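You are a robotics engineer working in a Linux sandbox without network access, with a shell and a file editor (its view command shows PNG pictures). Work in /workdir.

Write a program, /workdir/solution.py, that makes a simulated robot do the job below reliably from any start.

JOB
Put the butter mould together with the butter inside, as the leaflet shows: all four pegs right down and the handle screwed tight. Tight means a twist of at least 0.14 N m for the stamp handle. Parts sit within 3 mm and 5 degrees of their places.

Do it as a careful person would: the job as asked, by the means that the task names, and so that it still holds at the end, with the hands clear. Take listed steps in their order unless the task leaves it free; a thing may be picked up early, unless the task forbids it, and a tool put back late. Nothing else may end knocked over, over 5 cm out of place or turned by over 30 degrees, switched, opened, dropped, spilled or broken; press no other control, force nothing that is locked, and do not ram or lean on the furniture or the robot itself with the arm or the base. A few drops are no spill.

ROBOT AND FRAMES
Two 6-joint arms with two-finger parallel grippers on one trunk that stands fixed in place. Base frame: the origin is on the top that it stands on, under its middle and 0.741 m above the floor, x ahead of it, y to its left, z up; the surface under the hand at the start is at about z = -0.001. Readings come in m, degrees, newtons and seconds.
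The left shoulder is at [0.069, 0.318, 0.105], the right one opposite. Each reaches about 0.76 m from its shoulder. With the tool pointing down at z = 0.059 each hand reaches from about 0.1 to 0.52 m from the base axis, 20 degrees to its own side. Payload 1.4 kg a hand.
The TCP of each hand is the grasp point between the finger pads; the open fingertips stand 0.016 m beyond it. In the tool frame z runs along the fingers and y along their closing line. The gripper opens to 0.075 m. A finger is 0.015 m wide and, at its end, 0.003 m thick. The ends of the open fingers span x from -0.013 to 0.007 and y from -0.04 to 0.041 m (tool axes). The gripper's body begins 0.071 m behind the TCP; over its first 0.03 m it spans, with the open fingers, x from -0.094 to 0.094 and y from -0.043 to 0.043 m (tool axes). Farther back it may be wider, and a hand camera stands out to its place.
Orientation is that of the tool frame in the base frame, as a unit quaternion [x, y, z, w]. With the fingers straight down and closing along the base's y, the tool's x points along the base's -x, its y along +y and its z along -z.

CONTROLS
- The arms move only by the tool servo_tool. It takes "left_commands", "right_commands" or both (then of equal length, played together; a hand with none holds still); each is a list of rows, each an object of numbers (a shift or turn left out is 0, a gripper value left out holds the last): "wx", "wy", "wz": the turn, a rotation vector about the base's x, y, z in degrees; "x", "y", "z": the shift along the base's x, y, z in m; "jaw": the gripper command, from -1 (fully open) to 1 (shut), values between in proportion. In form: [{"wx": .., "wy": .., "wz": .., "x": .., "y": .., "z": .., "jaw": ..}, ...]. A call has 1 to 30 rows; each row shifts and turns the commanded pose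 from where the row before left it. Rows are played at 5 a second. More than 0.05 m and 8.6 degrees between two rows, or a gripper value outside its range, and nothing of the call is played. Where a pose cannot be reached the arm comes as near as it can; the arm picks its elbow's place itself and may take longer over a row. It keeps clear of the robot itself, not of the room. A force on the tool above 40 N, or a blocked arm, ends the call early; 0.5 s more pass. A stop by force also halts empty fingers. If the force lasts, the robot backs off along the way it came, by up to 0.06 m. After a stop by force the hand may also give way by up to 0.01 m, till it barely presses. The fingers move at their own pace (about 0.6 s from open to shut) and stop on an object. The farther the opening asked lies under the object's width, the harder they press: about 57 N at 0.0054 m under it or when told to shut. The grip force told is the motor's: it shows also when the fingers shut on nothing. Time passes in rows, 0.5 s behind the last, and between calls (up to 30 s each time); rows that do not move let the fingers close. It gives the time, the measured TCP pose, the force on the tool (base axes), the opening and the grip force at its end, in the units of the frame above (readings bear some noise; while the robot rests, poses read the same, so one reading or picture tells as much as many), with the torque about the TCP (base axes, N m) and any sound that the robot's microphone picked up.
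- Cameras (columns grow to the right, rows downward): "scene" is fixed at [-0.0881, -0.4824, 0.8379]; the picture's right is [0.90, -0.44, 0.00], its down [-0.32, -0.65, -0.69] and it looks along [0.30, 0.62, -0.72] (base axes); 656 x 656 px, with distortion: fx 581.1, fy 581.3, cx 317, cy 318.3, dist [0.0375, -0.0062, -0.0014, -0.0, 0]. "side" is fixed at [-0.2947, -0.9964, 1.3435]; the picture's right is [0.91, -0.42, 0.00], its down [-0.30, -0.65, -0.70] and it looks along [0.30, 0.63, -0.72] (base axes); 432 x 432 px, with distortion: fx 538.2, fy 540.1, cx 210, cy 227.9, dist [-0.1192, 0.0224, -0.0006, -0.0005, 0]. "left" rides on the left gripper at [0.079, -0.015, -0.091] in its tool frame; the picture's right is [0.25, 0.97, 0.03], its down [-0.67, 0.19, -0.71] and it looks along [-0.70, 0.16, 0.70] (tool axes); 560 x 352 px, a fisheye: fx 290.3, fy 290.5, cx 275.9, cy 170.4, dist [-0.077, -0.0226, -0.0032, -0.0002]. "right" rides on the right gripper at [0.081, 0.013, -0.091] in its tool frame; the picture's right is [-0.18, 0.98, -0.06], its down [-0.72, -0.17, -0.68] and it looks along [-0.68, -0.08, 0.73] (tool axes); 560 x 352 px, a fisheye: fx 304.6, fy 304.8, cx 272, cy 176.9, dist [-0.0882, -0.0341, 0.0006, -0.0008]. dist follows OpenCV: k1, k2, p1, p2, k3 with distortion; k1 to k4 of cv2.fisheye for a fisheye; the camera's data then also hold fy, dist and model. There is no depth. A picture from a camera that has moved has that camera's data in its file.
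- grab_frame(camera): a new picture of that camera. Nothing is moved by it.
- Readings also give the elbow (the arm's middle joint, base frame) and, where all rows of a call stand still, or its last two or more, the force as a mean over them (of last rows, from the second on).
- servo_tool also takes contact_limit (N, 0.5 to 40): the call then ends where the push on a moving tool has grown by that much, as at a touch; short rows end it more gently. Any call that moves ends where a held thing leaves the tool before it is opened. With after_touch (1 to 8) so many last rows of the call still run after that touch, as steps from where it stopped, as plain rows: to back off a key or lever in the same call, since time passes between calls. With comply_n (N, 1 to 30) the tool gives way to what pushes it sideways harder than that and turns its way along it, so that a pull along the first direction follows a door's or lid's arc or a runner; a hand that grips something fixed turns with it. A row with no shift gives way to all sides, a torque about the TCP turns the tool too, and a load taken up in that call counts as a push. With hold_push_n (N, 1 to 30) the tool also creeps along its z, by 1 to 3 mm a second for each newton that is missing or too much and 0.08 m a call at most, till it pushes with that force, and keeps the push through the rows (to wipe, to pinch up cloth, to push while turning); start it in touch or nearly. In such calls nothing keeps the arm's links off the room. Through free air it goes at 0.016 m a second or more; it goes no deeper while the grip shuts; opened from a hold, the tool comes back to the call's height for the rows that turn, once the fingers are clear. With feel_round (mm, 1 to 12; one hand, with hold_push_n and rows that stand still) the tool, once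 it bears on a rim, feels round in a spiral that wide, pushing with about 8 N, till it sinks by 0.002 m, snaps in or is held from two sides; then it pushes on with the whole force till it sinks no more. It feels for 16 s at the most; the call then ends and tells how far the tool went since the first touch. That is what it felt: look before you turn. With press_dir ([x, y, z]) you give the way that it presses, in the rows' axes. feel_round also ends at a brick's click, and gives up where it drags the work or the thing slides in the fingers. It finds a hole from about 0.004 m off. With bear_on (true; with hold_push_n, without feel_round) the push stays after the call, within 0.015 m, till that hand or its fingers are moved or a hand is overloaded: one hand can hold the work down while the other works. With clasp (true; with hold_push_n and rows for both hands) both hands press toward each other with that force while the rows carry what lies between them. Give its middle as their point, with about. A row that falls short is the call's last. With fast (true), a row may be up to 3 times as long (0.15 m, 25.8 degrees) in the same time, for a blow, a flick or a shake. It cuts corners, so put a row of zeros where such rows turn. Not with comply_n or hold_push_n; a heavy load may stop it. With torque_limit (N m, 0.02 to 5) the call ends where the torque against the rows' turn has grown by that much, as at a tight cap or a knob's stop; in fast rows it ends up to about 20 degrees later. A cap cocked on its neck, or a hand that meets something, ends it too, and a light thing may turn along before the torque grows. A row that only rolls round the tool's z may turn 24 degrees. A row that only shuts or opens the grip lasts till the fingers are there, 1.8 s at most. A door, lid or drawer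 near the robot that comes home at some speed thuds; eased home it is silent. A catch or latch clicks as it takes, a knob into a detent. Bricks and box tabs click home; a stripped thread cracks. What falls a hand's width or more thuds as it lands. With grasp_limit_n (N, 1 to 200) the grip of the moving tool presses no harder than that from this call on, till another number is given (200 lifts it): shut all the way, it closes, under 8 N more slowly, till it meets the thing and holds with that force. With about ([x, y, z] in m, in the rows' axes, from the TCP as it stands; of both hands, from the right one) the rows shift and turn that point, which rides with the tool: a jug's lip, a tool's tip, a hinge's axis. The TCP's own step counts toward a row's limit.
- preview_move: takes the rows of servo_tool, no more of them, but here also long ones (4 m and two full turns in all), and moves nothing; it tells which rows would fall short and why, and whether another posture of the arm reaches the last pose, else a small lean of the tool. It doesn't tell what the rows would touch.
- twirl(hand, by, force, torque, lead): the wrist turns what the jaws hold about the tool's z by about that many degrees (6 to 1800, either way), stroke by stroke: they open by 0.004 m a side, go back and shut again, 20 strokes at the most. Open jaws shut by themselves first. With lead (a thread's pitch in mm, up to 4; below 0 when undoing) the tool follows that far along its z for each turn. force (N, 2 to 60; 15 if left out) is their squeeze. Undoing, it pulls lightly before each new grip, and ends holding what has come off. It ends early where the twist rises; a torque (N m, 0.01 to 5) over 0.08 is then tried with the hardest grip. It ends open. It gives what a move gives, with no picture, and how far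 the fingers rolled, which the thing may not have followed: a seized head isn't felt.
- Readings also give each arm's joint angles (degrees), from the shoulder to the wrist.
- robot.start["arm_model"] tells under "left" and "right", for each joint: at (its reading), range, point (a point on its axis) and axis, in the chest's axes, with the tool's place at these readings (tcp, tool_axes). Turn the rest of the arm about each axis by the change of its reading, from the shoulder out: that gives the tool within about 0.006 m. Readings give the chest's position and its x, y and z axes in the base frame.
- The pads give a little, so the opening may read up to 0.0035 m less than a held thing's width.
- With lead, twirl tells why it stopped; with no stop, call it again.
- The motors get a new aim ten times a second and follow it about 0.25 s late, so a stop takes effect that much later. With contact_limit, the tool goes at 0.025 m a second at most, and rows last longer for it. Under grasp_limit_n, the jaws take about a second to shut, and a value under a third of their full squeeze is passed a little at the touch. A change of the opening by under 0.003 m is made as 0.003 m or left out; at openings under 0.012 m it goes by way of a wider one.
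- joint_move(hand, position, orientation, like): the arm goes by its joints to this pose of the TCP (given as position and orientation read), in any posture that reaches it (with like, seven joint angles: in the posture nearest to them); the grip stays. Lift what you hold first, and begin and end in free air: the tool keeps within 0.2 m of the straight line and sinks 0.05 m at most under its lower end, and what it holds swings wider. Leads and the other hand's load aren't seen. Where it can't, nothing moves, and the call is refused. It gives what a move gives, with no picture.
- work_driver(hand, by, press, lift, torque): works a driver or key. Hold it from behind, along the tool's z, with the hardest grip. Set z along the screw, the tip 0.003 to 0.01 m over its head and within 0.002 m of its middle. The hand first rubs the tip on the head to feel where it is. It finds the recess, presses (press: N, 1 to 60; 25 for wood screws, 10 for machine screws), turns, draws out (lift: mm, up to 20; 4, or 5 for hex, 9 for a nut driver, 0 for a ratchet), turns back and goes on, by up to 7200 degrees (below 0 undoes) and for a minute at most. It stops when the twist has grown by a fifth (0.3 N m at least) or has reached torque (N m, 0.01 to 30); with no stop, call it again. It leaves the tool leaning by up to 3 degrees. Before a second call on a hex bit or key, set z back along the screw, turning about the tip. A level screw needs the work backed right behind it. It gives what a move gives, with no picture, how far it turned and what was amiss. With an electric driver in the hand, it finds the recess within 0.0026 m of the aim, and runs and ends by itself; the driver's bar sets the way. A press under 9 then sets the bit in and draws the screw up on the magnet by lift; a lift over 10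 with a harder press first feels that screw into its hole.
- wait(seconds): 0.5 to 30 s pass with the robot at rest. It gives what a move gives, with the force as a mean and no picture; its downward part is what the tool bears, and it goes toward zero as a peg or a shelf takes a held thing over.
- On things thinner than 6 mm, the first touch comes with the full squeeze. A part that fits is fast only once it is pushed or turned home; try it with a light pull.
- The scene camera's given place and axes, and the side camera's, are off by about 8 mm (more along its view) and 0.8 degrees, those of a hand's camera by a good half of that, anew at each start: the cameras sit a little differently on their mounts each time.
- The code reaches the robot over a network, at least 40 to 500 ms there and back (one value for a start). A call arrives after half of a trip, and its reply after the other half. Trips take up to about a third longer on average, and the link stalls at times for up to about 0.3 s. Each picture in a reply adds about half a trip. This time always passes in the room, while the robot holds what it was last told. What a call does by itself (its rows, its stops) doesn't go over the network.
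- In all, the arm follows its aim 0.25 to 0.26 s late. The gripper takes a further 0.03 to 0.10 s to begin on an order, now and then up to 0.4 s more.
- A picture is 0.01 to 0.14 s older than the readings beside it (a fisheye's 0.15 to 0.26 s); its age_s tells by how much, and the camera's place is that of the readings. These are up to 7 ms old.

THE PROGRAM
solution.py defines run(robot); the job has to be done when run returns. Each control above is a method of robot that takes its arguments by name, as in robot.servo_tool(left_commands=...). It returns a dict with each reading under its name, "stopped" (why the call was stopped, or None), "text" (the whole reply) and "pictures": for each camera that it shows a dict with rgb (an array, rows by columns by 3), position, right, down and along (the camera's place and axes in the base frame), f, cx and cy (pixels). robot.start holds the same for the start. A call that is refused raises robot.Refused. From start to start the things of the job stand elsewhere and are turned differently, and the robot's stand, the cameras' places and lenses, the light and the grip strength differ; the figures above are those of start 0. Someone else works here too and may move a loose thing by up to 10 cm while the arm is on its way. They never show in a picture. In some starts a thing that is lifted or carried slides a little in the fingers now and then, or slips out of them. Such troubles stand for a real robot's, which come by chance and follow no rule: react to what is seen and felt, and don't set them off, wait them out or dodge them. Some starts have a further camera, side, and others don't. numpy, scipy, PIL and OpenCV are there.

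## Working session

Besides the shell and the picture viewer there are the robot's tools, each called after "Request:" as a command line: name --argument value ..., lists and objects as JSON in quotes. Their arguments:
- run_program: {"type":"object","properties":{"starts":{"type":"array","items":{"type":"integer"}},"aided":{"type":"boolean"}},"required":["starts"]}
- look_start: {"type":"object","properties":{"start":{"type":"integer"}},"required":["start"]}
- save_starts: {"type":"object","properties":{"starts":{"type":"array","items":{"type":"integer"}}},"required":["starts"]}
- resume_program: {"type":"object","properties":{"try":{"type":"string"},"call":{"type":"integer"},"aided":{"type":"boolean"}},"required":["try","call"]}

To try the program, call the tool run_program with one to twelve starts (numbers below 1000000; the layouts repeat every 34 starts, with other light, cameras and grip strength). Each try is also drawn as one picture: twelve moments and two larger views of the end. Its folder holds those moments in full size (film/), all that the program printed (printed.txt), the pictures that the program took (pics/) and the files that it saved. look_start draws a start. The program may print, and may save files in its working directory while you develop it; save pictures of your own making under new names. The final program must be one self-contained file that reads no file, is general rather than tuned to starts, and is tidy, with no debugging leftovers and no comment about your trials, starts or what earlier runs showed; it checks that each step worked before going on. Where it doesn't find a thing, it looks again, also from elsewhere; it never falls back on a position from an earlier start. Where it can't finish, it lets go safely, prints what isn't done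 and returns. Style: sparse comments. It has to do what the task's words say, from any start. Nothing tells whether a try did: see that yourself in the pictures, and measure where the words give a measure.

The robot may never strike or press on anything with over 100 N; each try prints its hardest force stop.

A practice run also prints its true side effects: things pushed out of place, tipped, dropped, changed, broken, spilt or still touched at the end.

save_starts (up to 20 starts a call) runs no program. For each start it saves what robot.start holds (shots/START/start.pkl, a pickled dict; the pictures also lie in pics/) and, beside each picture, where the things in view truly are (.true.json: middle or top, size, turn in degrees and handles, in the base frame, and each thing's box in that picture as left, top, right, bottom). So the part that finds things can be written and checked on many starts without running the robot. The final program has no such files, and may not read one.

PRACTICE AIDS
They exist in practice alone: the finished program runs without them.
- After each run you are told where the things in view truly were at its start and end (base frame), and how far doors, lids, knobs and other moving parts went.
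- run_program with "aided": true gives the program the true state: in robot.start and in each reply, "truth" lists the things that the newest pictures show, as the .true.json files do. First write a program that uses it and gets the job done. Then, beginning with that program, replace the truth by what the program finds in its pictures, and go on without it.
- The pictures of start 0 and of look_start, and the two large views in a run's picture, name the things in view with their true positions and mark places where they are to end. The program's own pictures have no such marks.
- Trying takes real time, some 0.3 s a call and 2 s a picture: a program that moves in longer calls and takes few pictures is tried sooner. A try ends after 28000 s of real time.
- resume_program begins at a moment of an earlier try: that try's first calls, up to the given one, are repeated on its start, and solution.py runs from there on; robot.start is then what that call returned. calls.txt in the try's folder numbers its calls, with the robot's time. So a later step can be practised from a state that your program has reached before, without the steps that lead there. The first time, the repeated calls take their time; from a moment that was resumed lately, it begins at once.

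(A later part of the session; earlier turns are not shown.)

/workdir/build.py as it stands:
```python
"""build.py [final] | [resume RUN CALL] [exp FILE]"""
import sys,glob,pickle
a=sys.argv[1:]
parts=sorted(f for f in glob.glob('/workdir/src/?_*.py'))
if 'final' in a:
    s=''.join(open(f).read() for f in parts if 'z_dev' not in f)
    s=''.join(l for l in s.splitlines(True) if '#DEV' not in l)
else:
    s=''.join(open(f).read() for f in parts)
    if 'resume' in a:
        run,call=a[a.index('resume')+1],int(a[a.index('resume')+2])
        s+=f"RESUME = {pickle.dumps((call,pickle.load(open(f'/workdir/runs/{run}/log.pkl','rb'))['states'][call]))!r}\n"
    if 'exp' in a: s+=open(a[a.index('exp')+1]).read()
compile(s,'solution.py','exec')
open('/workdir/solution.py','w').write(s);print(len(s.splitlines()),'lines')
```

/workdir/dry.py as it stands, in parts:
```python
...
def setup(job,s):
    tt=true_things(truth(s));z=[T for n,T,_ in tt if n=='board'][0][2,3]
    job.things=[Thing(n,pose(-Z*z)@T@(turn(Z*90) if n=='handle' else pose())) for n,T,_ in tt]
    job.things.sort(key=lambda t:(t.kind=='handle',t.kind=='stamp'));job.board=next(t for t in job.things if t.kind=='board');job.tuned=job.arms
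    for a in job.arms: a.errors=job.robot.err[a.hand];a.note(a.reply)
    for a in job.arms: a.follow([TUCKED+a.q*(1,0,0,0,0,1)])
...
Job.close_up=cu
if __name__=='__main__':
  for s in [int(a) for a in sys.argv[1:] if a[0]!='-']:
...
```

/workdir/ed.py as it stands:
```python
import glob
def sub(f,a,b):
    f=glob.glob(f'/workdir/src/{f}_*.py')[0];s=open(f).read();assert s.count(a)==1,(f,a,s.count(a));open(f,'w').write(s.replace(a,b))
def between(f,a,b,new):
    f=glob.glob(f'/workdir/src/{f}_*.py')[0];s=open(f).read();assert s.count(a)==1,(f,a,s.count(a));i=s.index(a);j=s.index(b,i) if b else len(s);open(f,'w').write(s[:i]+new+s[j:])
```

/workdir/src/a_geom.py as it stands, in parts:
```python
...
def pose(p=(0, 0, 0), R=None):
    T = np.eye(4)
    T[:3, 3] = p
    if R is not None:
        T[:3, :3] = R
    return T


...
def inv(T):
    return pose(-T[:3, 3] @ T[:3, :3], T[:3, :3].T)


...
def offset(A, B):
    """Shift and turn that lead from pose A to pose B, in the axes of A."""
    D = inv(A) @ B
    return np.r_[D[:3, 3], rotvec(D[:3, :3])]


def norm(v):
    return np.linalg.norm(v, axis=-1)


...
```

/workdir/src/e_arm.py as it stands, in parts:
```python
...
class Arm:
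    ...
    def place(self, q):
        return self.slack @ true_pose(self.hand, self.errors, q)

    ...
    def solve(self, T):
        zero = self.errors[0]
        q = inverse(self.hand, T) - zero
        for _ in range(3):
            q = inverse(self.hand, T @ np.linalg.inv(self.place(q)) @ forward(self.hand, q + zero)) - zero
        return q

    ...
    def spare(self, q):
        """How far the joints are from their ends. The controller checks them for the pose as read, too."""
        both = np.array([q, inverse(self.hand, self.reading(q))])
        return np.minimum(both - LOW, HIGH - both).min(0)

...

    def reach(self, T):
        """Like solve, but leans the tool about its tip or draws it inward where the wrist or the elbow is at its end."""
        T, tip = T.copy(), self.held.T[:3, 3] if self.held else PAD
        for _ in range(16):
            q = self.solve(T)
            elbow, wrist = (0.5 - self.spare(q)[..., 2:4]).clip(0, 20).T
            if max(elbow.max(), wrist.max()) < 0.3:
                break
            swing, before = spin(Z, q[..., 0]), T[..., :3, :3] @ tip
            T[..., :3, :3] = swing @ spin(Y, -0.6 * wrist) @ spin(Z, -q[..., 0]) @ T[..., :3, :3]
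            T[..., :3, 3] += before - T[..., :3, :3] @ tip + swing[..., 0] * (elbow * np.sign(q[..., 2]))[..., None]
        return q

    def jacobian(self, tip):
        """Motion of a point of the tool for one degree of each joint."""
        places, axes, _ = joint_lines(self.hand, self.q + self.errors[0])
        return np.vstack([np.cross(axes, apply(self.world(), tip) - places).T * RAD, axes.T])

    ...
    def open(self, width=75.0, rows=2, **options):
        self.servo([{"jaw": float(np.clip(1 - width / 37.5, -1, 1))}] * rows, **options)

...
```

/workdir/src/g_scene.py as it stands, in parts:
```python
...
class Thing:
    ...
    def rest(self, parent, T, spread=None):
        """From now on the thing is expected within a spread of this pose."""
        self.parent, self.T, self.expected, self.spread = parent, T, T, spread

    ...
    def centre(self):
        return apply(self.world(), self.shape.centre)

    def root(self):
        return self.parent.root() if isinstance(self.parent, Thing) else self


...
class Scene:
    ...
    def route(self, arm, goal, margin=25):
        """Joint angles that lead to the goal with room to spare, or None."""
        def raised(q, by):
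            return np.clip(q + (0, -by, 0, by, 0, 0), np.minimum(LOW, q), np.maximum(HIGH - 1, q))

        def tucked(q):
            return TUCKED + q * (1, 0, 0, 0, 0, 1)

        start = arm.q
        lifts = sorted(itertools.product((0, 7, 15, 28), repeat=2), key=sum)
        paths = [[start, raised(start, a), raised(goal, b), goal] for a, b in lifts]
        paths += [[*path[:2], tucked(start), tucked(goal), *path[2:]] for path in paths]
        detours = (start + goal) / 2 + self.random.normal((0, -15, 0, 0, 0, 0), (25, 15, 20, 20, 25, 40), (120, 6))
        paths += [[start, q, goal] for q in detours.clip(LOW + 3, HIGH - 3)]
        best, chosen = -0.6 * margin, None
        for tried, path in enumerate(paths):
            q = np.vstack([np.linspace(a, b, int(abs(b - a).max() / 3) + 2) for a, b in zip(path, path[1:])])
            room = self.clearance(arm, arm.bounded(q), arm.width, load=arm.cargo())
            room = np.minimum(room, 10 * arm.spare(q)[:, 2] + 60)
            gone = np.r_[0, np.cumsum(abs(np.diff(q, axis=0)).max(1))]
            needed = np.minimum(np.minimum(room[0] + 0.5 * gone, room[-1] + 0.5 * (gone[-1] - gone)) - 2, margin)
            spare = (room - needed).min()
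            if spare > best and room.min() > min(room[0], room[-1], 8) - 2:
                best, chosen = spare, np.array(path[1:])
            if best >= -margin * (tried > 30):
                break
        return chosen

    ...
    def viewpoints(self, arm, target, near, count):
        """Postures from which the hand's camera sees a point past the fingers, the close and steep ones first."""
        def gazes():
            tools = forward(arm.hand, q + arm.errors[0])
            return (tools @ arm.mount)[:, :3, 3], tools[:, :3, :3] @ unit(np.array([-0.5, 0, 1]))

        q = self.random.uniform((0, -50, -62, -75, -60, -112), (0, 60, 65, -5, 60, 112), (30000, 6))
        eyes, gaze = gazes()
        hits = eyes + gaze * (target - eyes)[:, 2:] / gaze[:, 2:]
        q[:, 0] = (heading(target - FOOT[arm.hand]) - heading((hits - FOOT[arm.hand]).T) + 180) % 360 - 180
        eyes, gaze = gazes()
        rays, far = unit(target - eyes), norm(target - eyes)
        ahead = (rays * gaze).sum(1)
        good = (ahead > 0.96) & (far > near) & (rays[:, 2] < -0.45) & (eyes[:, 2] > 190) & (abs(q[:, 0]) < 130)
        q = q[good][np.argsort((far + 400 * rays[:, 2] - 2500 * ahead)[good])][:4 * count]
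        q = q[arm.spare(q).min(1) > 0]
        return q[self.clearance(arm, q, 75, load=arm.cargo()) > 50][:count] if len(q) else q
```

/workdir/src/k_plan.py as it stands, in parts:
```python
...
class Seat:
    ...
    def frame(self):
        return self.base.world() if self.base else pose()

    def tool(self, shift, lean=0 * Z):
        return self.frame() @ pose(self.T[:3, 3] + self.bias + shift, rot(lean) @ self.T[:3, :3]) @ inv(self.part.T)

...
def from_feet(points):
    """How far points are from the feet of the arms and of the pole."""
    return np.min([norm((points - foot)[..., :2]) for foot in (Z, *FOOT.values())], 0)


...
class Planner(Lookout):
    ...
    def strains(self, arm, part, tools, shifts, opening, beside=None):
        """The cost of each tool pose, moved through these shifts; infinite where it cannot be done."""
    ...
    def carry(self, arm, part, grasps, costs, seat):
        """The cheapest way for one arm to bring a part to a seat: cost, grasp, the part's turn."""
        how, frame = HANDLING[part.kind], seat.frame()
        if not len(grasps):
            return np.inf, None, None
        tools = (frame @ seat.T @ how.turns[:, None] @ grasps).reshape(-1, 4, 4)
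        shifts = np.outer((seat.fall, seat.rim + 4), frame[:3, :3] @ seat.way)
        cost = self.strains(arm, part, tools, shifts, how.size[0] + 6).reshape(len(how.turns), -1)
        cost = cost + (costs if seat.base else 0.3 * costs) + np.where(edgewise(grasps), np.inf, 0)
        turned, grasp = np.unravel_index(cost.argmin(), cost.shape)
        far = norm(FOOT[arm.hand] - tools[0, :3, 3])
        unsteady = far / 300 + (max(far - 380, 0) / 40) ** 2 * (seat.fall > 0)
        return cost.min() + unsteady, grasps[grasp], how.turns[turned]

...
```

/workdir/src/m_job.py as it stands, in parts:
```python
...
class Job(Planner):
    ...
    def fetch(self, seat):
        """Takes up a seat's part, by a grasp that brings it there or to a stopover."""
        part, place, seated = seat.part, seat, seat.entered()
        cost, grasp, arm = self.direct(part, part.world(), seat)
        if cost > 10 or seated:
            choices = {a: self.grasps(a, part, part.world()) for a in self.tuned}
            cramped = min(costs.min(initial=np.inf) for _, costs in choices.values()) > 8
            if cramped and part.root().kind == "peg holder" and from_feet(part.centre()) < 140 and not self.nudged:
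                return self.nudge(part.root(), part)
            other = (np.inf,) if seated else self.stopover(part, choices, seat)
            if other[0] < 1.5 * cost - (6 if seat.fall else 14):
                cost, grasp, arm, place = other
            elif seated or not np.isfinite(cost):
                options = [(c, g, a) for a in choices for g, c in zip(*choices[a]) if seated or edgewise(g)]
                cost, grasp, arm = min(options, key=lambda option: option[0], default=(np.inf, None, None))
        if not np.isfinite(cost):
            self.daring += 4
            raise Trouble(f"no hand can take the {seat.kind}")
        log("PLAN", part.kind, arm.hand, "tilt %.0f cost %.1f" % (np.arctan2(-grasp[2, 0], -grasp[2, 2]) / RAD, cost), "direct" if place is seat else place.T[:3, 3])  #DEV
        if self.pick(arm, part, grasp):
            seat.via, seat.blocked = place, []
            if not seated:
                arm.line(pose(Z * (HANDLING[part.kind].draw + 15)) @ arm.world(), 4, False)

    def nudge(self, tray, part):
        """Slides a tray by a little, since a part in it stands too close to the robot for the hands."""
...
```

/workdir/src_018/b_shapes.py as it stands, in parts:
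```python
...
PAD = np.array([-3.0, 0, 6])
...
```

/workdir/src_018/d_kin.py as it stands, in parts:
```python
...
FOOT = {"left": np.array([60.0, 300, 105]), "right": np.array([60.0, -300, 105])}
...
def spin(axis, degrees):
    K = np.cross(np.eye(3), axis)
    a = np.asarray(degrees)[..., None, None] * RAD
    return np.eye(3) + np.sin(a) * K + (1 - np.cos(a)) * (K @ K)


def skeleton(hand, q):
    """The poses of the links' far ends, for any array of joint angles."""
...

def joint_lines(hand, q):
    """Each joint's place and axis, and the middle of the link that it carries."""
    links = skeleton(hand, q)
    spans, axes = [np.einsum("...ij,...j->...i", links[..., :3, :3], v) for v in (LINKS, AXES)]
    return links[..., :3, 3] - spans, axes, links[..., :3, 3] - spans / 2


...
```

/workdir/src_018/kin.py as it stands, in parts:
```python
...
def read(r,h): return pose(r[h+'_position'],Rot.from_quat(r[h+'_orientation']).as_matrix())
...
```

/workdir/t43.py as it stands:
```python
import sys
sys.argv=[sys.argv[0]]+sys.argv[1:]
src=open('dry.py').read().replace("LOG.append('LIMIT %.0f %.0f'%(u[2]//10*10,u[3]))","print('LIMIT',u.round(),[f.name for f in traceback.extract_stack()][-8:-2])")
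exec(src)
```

```bash
cd /workdir && cat > t44.py <<'EOF'
src=open('dry.py').read()
src=src.replace("if __name__=='__main__':","""
def reach2(self,T,mode):
    T, tip = T.copy(), self.held.T[:3, 3]
    for _ in range(16):
        q = self.solve(T)
        elbow, wrist = (0.5 - self.spare(q)[..., 2:4]).clip(0, 20).T
        if max(elbow.max(), wrist.max()) < 0.3: break
        p=tip if mode=='tip' else 0*tip if mode=='tcp' else tip+Z*np.clip(12*(q[1]+28),-240,0)
        swing, before = spin(Z, q[..., 0]), T[..., :3, :3] @ p
        T[..., :3, :3] = swing @ spin(Y, -0.6 * wrist) @ spin(Z, -q[..., 0]) @ T[..., :3, :3]
        T[..., :3, 3] += before - T[..., :3, :3] @ p
    return q
_ap=Job.approach
def ap(j,arm,seat):
    if seat.base and seat.way[2]:
      for h in ((37,52,70) if seat.kind=='peg' else (seat.rim+7,seat.rim+27)):
        T=seat.tool(Z*h);q=arm.solve(T);d=arm.spare(q)[3]
        if d<0:
            print(seat.kind,arm.hand,h,'sh %.0f deficit %.1f'%(q[1],d),end=' ')
            for m in('tcp','tip','mix'):
                R=arm.place(reach2(arm,T,m));print(m,(inv(seat.frame())[:3,:3]@((R-T)@seat.part.T)[:3,3]).round(),'%.0f'%norm(offset(T,R)[3:]),end=' | ')
            print(seat.outward[0])
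    return _ap(j,arm,seat)
Job.approach=ap
if __name__=='__main__':""")
exec(src)
EOF
python t44.py 5 20 24 27 | cut -c1-200;  WR=1 python t44.py 5 20 24  | cut -c1-200
```

```text
long side right 38.5 sh -6 deficit -0.5 tcp [ 1. -1. -0.] 2 | tip [0. 0. 0.] 2 | mix [0. 0. 0.] 2 | 0.0
peg right 52 sh -16 deficit -1.8 tcp [ 1. -3.  0.] 3 | tip [-0.  0.  0.] 3 | mix [-0.  0.  0.] 3 | -1.0
peg right 70 sh -16 deficit -5.8 tcp [ 2. -9.  1.] 8 | tip [-0.  0.  0.] 10 | mix [-0.  0.  0.] 10 | -1.0
peg right 37 sh -34 deficit -6.2 tcp [  2. -18.   3.] 16 | tip [-0.  0.  0.] 20 | mix [  3. -25.   4.] 12 | -1.0
peg right 52 sh -34 deficit -9.2 tcp [  3. -24.   5.] 22 | tip [0. 0. 0.] 19 | mix [  4. -35.   7.] 16 | -1.0
peg right 70 sh -32 deficit -12.8 tcp [  4. -30.   8.] 28 | tip [-0.  0.  0.] 20 | mix [  6. -46.  12.] 21 | -1.0
peg right 70 sh -6 deficit -3.8 tcp [ 3. -5.  0.] 5 | tip [-0.  0. -0.] 5 | mix [-0.  0. -0.] 5 | 1.0
peg right 52 sh -9 deficit -0.2 tcp [ 1. -0.  0.] 1 | tip [ 0.  0. -0.] 1 | mix [ 0.  0. -0.] 1 | 1.0
peg right 70 sh -9 deficit -4.2 tcp [ 6. -4.  1.] 6 | tip [ 0. -0. -0.] 7 | mix [ 0. -0. -0.] 7 | 1.0
5 e:R10(6.0) p:R10(7.4) LIMIT 40 7 LIMIT 40 16 LIMIT 40 11 LIMIT 40 5 LIMIT 40 1 LIMIT 40 3 LIMIT 40 9 LIMIT 40 2 LIMIT 40 -0 LIMIT 40 8 h:R60(9.5) Sr29/4 calls 290 pics 100 17s
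peg left 52 sh -36 deficit -2.2 tcp [2. 7. 1.] 6 | tip [-0. -0. -0.] 10 | mix [ 3. 10.  2.] 5 | -1.0
peg left 70 sh -35 deficit -5.7 tcp [ 4. 15.  3.] 13 | tip [-0.  0. -0.] 23 | mix [ 7. 22.  7.] 12 | -1.0
peg left 70 sh -19 deficit -0.9 tcp [0. 2. 0.] 2 | tip [-0. -0.  0.] 2 | mix [-0. -0.  0.] 2 | -1.0
peg right 52 sh 27 deficit -3.0 tcp [-2.  1.  0.] 2 | tip [-0. -0. -0.] 2 | mix [-0. -0. -0.] 2 | 1.0
peg right 70 sh 28 deficit -7.7 tcp [-5.  2.  0.] 5 | tip [ 0.  0. -0.] 5 | mix [ 0.  0. -0.] 5 | 1.0
20 p:L10(10.6) p:R-10(6.9) b:R10(2.5)>T h:L65(6.1) calls 279 pics 103 33s
peg right 37 sh 33 deficit -2.5 tcp [-1.  2.  0.] 2 | tip [-0.  0.  0.] 2 | mix [-0.  0.  0.] 2 | -1.0
peg right 52 sh 34 deficit -6.6 tcp [-2.  5.  0.] 4 | tip [-0.  0.  0.] 4 | mix [-0.  0.  0.] 4 | -1.0
peg right 70 sh 35 deficit -12.1 tcp [-3.  8.  1.] 8 | tip [-0.  0.  0.] 8 | mix [-0.  0.  0.] 8 | -1.0
peg right 37 sh 31 deficit -0.1 tcp [0. 0. 0.] 0 | tip [ 0. -0. -0.] 0 | mix [ 0. -0. -0.] 0 | 1.0
peg right 52 sh 31 deficit -4.0 tcp [1. 3. 0.] 3 | tip [ 0. -0. -0.] 3 | mix [ 0. -0. -0.] 3 | 1.0
peg right 70 sh 32 deficit -9.1 tcp [3. 6. 0.] 6 | tip [ 0. -0. -0.] 6 | mix [ 0. -0. -0.] 6 | 1.0
24 l:L-10(8.5) p:R-10(9.4) p:L30(9.4) p:L40(14.6) calls 288 pics 100 26s
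peg right 70 sh 16 deficit -3.2 tcp [-3.  1.  0.] 3 | tip [ 0.  0. -0.] 3 | mix [ 0.  0. -0.] 3 | -1.0
peg right 70 sh 26 deficit -3.1 tcp [-2.  1.  0.] 2 | tip [-0. -0. -0.] 2 | mix [-0. -0. -0.] 2 | -1.0
peg right 70 sh -3 deficit -3.7 tcp [-6.  1.  1.] 5 | tip [ 0. -0. -0.] 5 | mix [ 0. -0. -0.] 5 | 1.0
peg right 70 sh 3 deficit -3.9 tcp [-5.  2.  0.] 4 | tip [ 0. -0. -0.] 4 | mix [ 0. -0. -0.] 4 | 1.0
27 p:R-10(6.5) calls 278 pics 100 18s
peg right 52 sh -32 deficit -0.9 tcp [ 1. -3.  0.] 3 | tip [-0.  0. -0.] 5 | mix [ 1. -3.  0.] 3 | -1.0
peg right 70 sh -31 deficit -4.4 tcp [  5. -12.   2.] 12 | tip [-0. -0.  0.] 23 | mix [  5. -14.   2.] 11 | -1.0
handle right 32.5 sh -19 deficit -0.7 tcp [-1. -1.  0.] 2 | tip [-0. -0. -0.] 3 | mix [-0. -0. -0.] 3 | 0.0
5 e:R-0(5.5) LIMIT 30 3 LIMIT 30 4 LIMIT 30 2 LIMIT 10 4 LIMIT 10 6 LIMIT 10 3 calls 287 pics 100 21s
peg left 70 sh -30 deficit -3.1 tcp [6. 9. 1.] 9 | tip [-0.  0. -0.] 17 | mix [6. 9. 1.] 9 | -1.0
peg right 70 sh 44 deficit -1.5 tcp [-1.  0.  0.] 1 | tip [-0. -0.  0.] 1 | mix [-0. -0.  0.] 1 | 1.0
handle left 32.5 sh -26 deficit -0.2 tcp [-0.  1. -0.] 1 | tip [-0. -0. -0.] 1 | mix [-0. -0. -0.] 1 | 0.0
20 LIMIT 40 -1 LIMIT 40 1 LIMIT 30 4 LIMIT 30 6 LIMIT 30 9 LIMIT 30 11 LIMIT 30 7 LIMIT 40 4 LIMIT 40 -2 LIMIT 40 5 LIMIT 40 9 LIMIT 40 14 LIMIT 40 18 LIMIT 40 22 LIMIT 40 26 LIMIT 40 29 LIMIT 40 31 L
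peg right 52 sh 38 deficit -0.4 tcp [-0.  1.  0.] 1 | tip [-0.  0. -0.] 1 | mix [-0.  0. -0.] 1 | -1.0
peg right 70 sh 40 deficit -6.5 tcp [-0.  5.  0.] 4 | tip [ 0. -0. -0.] 4 | mix [ 0. -0. -0.] 4 | -1.0
peg left 70 sh -3 deficit -4.1 tcp [11.  3.  1.] 9 | tip [-0. -0.  0.] 11 | mix [-0. -0.  0.] 11 | -1.0
peg right 52 sh 40 deficit -4.2 tcp [0. 3. 0.] 3 | tip [-0.  0.  0.] 3 | mix [-0.  0.  0.] 3 | 1.0
peg right 70 sh 43 deficit -11.2 tcp [1. 8. 0.] 7 | tip [0. 0. 0.] 7 | mix [0. 0. 0.] 7 | 1.0
peg right 37 sh 55 deficit -1.1 tcp [0. 1. 0.] 1 | tip [-0. -0.  0.] 1 | mix [-0. -0.  0.] 1 | 1.0
peg right 52 sh 61 deficit -9.9 tcp [2. 7. 0.] 6 | tip [ 0. -0. -0.] 6 | mix [ 0. -0. -0.] 6 | 1.0
peg right 70 sh 59 deficit -11.6 tcp [3. 8. 1.] 7 | tip [ 0. -0. -0.] 7 | mix [ 0. -0. -0.] 7 | 1.0
24 p:L-30(6.3) p:R-20(5.2) calls 285 pics 100 20s
```

```bash
cd /workdir && cat > e21.py <<'EOF'
from ed import *
between('e','    def reach(self, T):','    def jacobian','''    def reach(self, T):
        """Like solve, but leans the tool outward or draws it inward where the wrist or the elbow is at its end."""
        T, tip = T.copy(), self.held.T[:3, 3] if self.held else PAD
        q = self.solve(T)
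        pinned = ((q[..., 1:2] + 30) / 12).clip(0, 1)  # close to the foot, the tip cannot keep its place
        for _ in range(12):
            elbow, wrist = (0.5 - self.spare(q)[..., 2:4]).clip(0, 20).T
            if max(elbow.max(), wrist.max()) < 0.3:
                break
            swing, before = spin(Z, q[..., 0]), T[..., :3, :3] @ tip
            T[..., :3, :3] = swing @ spin(Y, -0.6 * wrist) @ spin(Z, -q[..., 0]) @ T[..., :3, :3]
            T[..., :3, 3] += pinned * (before - T[..., :3, :3] @ tip) + swing[..., 0] * (elbow * np.sign(q[..., 2]))[..., None]
            q = self.solve(T)
        return q

''')
sub('k','''        cost = self.strains(arm, part, tools, shifts, how.size[0] + 6).reshape(len(how.turns), -1)
        cost = cost + (costs''','''        cost = self.strains(arm, part, tools, shifts, how.size[0] + 6)
        if seat.outward.any():  # a peg has to pass over the end piece
            q = arm.solve(pose(Z * 56) @ tools)
            cost -= arm.spare(q)[:, 3].clip(None, 0) * np.where(q[:, 1] < -20, 1.2, 0.3)
        cost = cost.reshape(len(how.turns), -1) + (costs''')
sub('m','''            cramped = min(costs.min(initial=np.inf) for _, costs in choices.values()) > 8
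            if cramped and part.root().kind == "peg holder" and from_feet(part.centre()) < 140 and not self.nudged:
                return self.nudge(part.root(), part)
''','')
sub('m','''        if cost > 10 or seated:
''','''        if cost > 16 and part.root().kind == "peg holder" and from_feet(part.centre()) < 125 and not self.nudged:
            return self.nudge(part.root(), part)
        if cost > 10 or seated:
''')
EOF
python e21.py; python build.py; (python t44.py 5 20 24 26 | cut -c1-200 > a.txt &  WR=1 python t44.py 5 20 24 26 | cut -c1-200 > b.txt; wait; sleep 15; cat a.txt b.txt | sed 's/| tip.*//')
```

```text
2250 lines
long side right 38.5 sh -6 deficit -0.5 tcp [ 1. -1. -0.] 2 
peg right 70 sh -17 deficit -1.4 tcp [ 0. -3.  0.] 2 
peg right 52 sh -34 deficit -1.9 tcp [-0. -5.  1.] 5 
peg right 70 sh -33 deficit -5.4 tcp [ -0. -14.   2.] 12 
peg right 70 sh -6 deficit -3.8 tcp [ 2. -5.  0.] 5 
5 e:R10(6.0) p:R10(10.5) h:R60(9.5) Sr29/4 calls 273 pics 100 24s
peg left 52 sh -36 deficit -2.2 tcp [2. 7. 1.] 6 
peg left 70 sh -35 deficit -5.7 tcp [ 4. 15.  3.] 13 
peg left 70 sh -19 deficit -0.9 tcp [0. 2. 0.] 2 
peg right 52 sh 27 deficit -3.0 tcp [-2.  1.  0.] 2 
peg right 70 sh 28 deficit -7.7 tcp [-5.  2.  0.] 5 
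20 p:L10(15.7) p:R-10(8.0) b:R10(2.5)>T h:L65(6.1) calls 280 pics 103 34s
peg right 37 sh 31 deficit -0.1 tcp [0. 0. 0.] 0 
peg right 52 sh 31 deficit -4.0 tcp [1. 3. 0.] 3 
peg right 70 sh 32 deficit -9.2 tcp [3. 6. 0.] 6 
24 l:L-10(8.5) p:R-40(10.4) p:L30(9.4) p:R-20(6.4) p:L40(14.6) calls 290 pics 100 32s
peg right 70 sh 27 deficit -3.7 tcp [ 2. -2.  0.] 3 
peg right 70 sh 10 deficit -1.5 tcp [ 1. -1.  0.] 2 
butter right 81 sh 32 deficit -4.7 tcp [ 2. -1.  0.] 3 
26 p:R-10(7.0) p:L50(23.8) h:L-85(6.3)>T Sl35/4 calls 277 pics 103 38s
peg right 70 sh -27 deficit -2.4 tcp [ 2. -7.  1.] 7 
handle right 32.5 sh -19 deficit -0.7 tcp [-1. -1.  0.] 2 
5 e:R-0(5.5) LIMIT 10 4 LIMIT 10 6 LIMIT 10 3 calls 286 pics 100 21s
peg left 70 sh -30 deficit -3.1 tcp [6. 9. 1.] 9 
peg right 70 sh 44 deficit -1.5 tcp [-1.  0.  0.] 1 
handle left 32.5 sh -26 deficit -0.2 tcp [-0.  1. -0.] 1 
20 b:R10(2.5)>T h:L60(6.5) LIMIT 10 2 LIMIT 10 5 LIMIT 10 4 LIMIT 10 3 LIMIT 20 0 calls 281 pics 103 29s
peg right 52 sh 38 deficit -0.4 tcp [-0.  1.  0.] 1 
peg right 70 sh 40 deficit -6.5 tcp [-0.  5.  0.] 4 
peg left 70 sh -17 deficit -0.4 tcp [2. 1. 0.] 2 
peg right 70 sh 56 deficit -4.6 tcp [1. 3. 0.] 3 
24 p:L-30(6.4) p:R-30(6.7) calls 285 pics 100 18s
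peg right 70 sh 35 deficit -3.7 tcp [ 2. -2.  0.] 3 
26 TROUBLE no hand can take the peg TROUBLE no hand can take the peg['insist:305', 'fill:281', 'fetch:83'] calls 117 pics 44 10s
```

```bash
cd /workdir && python - <<'EOF'
s=open('dry.py').read()
s=s.replace("    for a in job.arms: a.errors=","""    H=next(t for t in job.things if t.kind=='peg holder')
    for t in job.things:
        if t.kind=='peg': t.rest(H,inv(H.T)@t.T,(1,1,1,1,1,0))
    for a in job.arms: a.errors=""")
open('dry.py','w').write(s)
EOF
(python t43.py 26 27 9 22 33| cut -c1-200 > a.txt &  WR=1 python t43.py 5 20 26 27| cut -c1-200 > b.txt; wait; sleep 10; cat a.txt b.txt)
```

```text
26 p:R-10(7.0) NUDGE [34.77  9.32  0.  ] p:R-20(8.3) h:L-85(6.3)>T Sl35/4 calls 289 pics 105 42s
27 p:R-10(6.4) calls 278 pics 100 18s
9 Sl35/4 calls 273 pics 100 19s
22 calls 269 pics 100 23s
33 l:L60(15.0) l:L60(12.6) e:L50(12.2) e:L50(10.6) h:L130(43.9)>T Sl23/14 e:L40(10.0) e:L10(5.7) calls 283 pics 103 35s
LIMIT [ 89. -45.  15.   4. -32.   8.] ['fill', 'fetch', 'pick', 'travel', 'follow', 'play']
LIMIT [103. -43.  13.   6. -34.  -9.] ['fill', 'fetch', 'pick', 'travel', 'follow', 'play']
LIMIT [114. -42.  13.   6. -36. -23.] ['fill', 'fetch', 'pick', 'travel', 'follow', 'play']
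LIMIT [123. -41.  14.   3. -38. -33.] ['fill', 'fetch', 'pick', 'travel', 'follow', 'play']
LIMIT [124. -41.  14.   3. -40. -35.] ['fill', 'fetch', 'pick', 'travel', 'follow', 'play']
LIMIT [115. -42.  13.   6. -40. -26.] ['fill', 'fetch', 'pick', 'travel', 'follow', 'play']
LIMIT [103. -45.  14.   4. -38. -11.] ['fill', 'fetch', 'pick', 'travel', 'follow', 'play']
5 e:R-0(5.5) calls 286 pics 100 20s
LIMIT [-122.  -43.   17.    2.   43.  -12.] ['close_up', 'review', 'face', 'travel', 'follow', 'play']
LIMIT [-127.  -41.   16.    5.   42.    1.] ['close_up', 'review', 'face', 'travel', 'follow', 'play']
LIMIT [-131.  -39.   17.    5.   40.   12.] ['close_up', 'review', 'face', 'travel', 'follow', 'play']
LIMIT [-134.  -38.   17.    4.   38.   21.] ['close_up', 'review', 'face', 'travel', 'follow', 'play']
LIMIT [-136.  -38.   19.    3.   36.   30.] ['close_up', 'review', 'face', 'travel', 'follow', 'play']
LIMIT [-139.  -38.   20.    0.   34.   38.] ['close_up', 'review', 'face', 'travel', 'follow', 'play']
20 b:R10(2.5)>T h:L60(6.5) calls 281 pics 103 31s
26 NUDGE [34.77  9.32  0.  ] p:R-20(5.4) h:L-85(9.5) calls 282 pics 102 18s
27 p:R-0(6.1) calls 292 pics 100 19s
```

```bash
cd /workdir && cat > e22.py <<'EOF'
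from ed import *
sub('d','''def joint_lines(hand, q):''','''def outreach(hand, q):
    """How far the wrist stands out from the axis of the swing."""
    return skeleton(hand, q * (0, 1, 1, 1, 1, 1))[..., 3, 0, 3] - FOOT[hand][0]


def joint_lines(hand, q):''')
sub('g',"room = np.minimum(room, 10 * arm.spare(q)[:, 2] + 60)","room = np.min([room, 10 * arm.spare(q)[:, 2] + 60, 2 * outreach(arm.hand, q) - 150], 0)")
sub('g',"q = q[arm.spare(q).min(1) > 0]","q = q[(arm.spare(q).min(1) > 0) & (outreach(arm.hand, q) > 100)]")
EOF
python e22.py; python build.py; (python t43.py 5 30 20| cut -c1-200 > a.txt &  WR=1 python t43.py 5 20 30| cut -c1-200 > b.txt; wait; sleep 10; cat a.txt b.txt)
```

```text
2255 lines
5 e:R10(6.0) p:R10(10.5) h:R60(9.5) Sr29/4 calls 283 pics 100 23s
30 p:R-30(6.1) b:R10(34.6)>T h:L105(7.0)>T Sr34/4 e:R10(6.6) calls 288 pics 106 67s
20 p:L10(15.7) p:R-10(8.0) b:R10(2.5)>T h:L65(6.1) calls 295 pics 103 43s
5 e:R-0(5.5) calls 289 pics 100 20s
20 b:R10(2.5)>T h:L60(6.5) calls 286 pics 103 32s
30 b:R10(34.5)>T h:L100(6.7)>T calls 302 pics 106 86s
```

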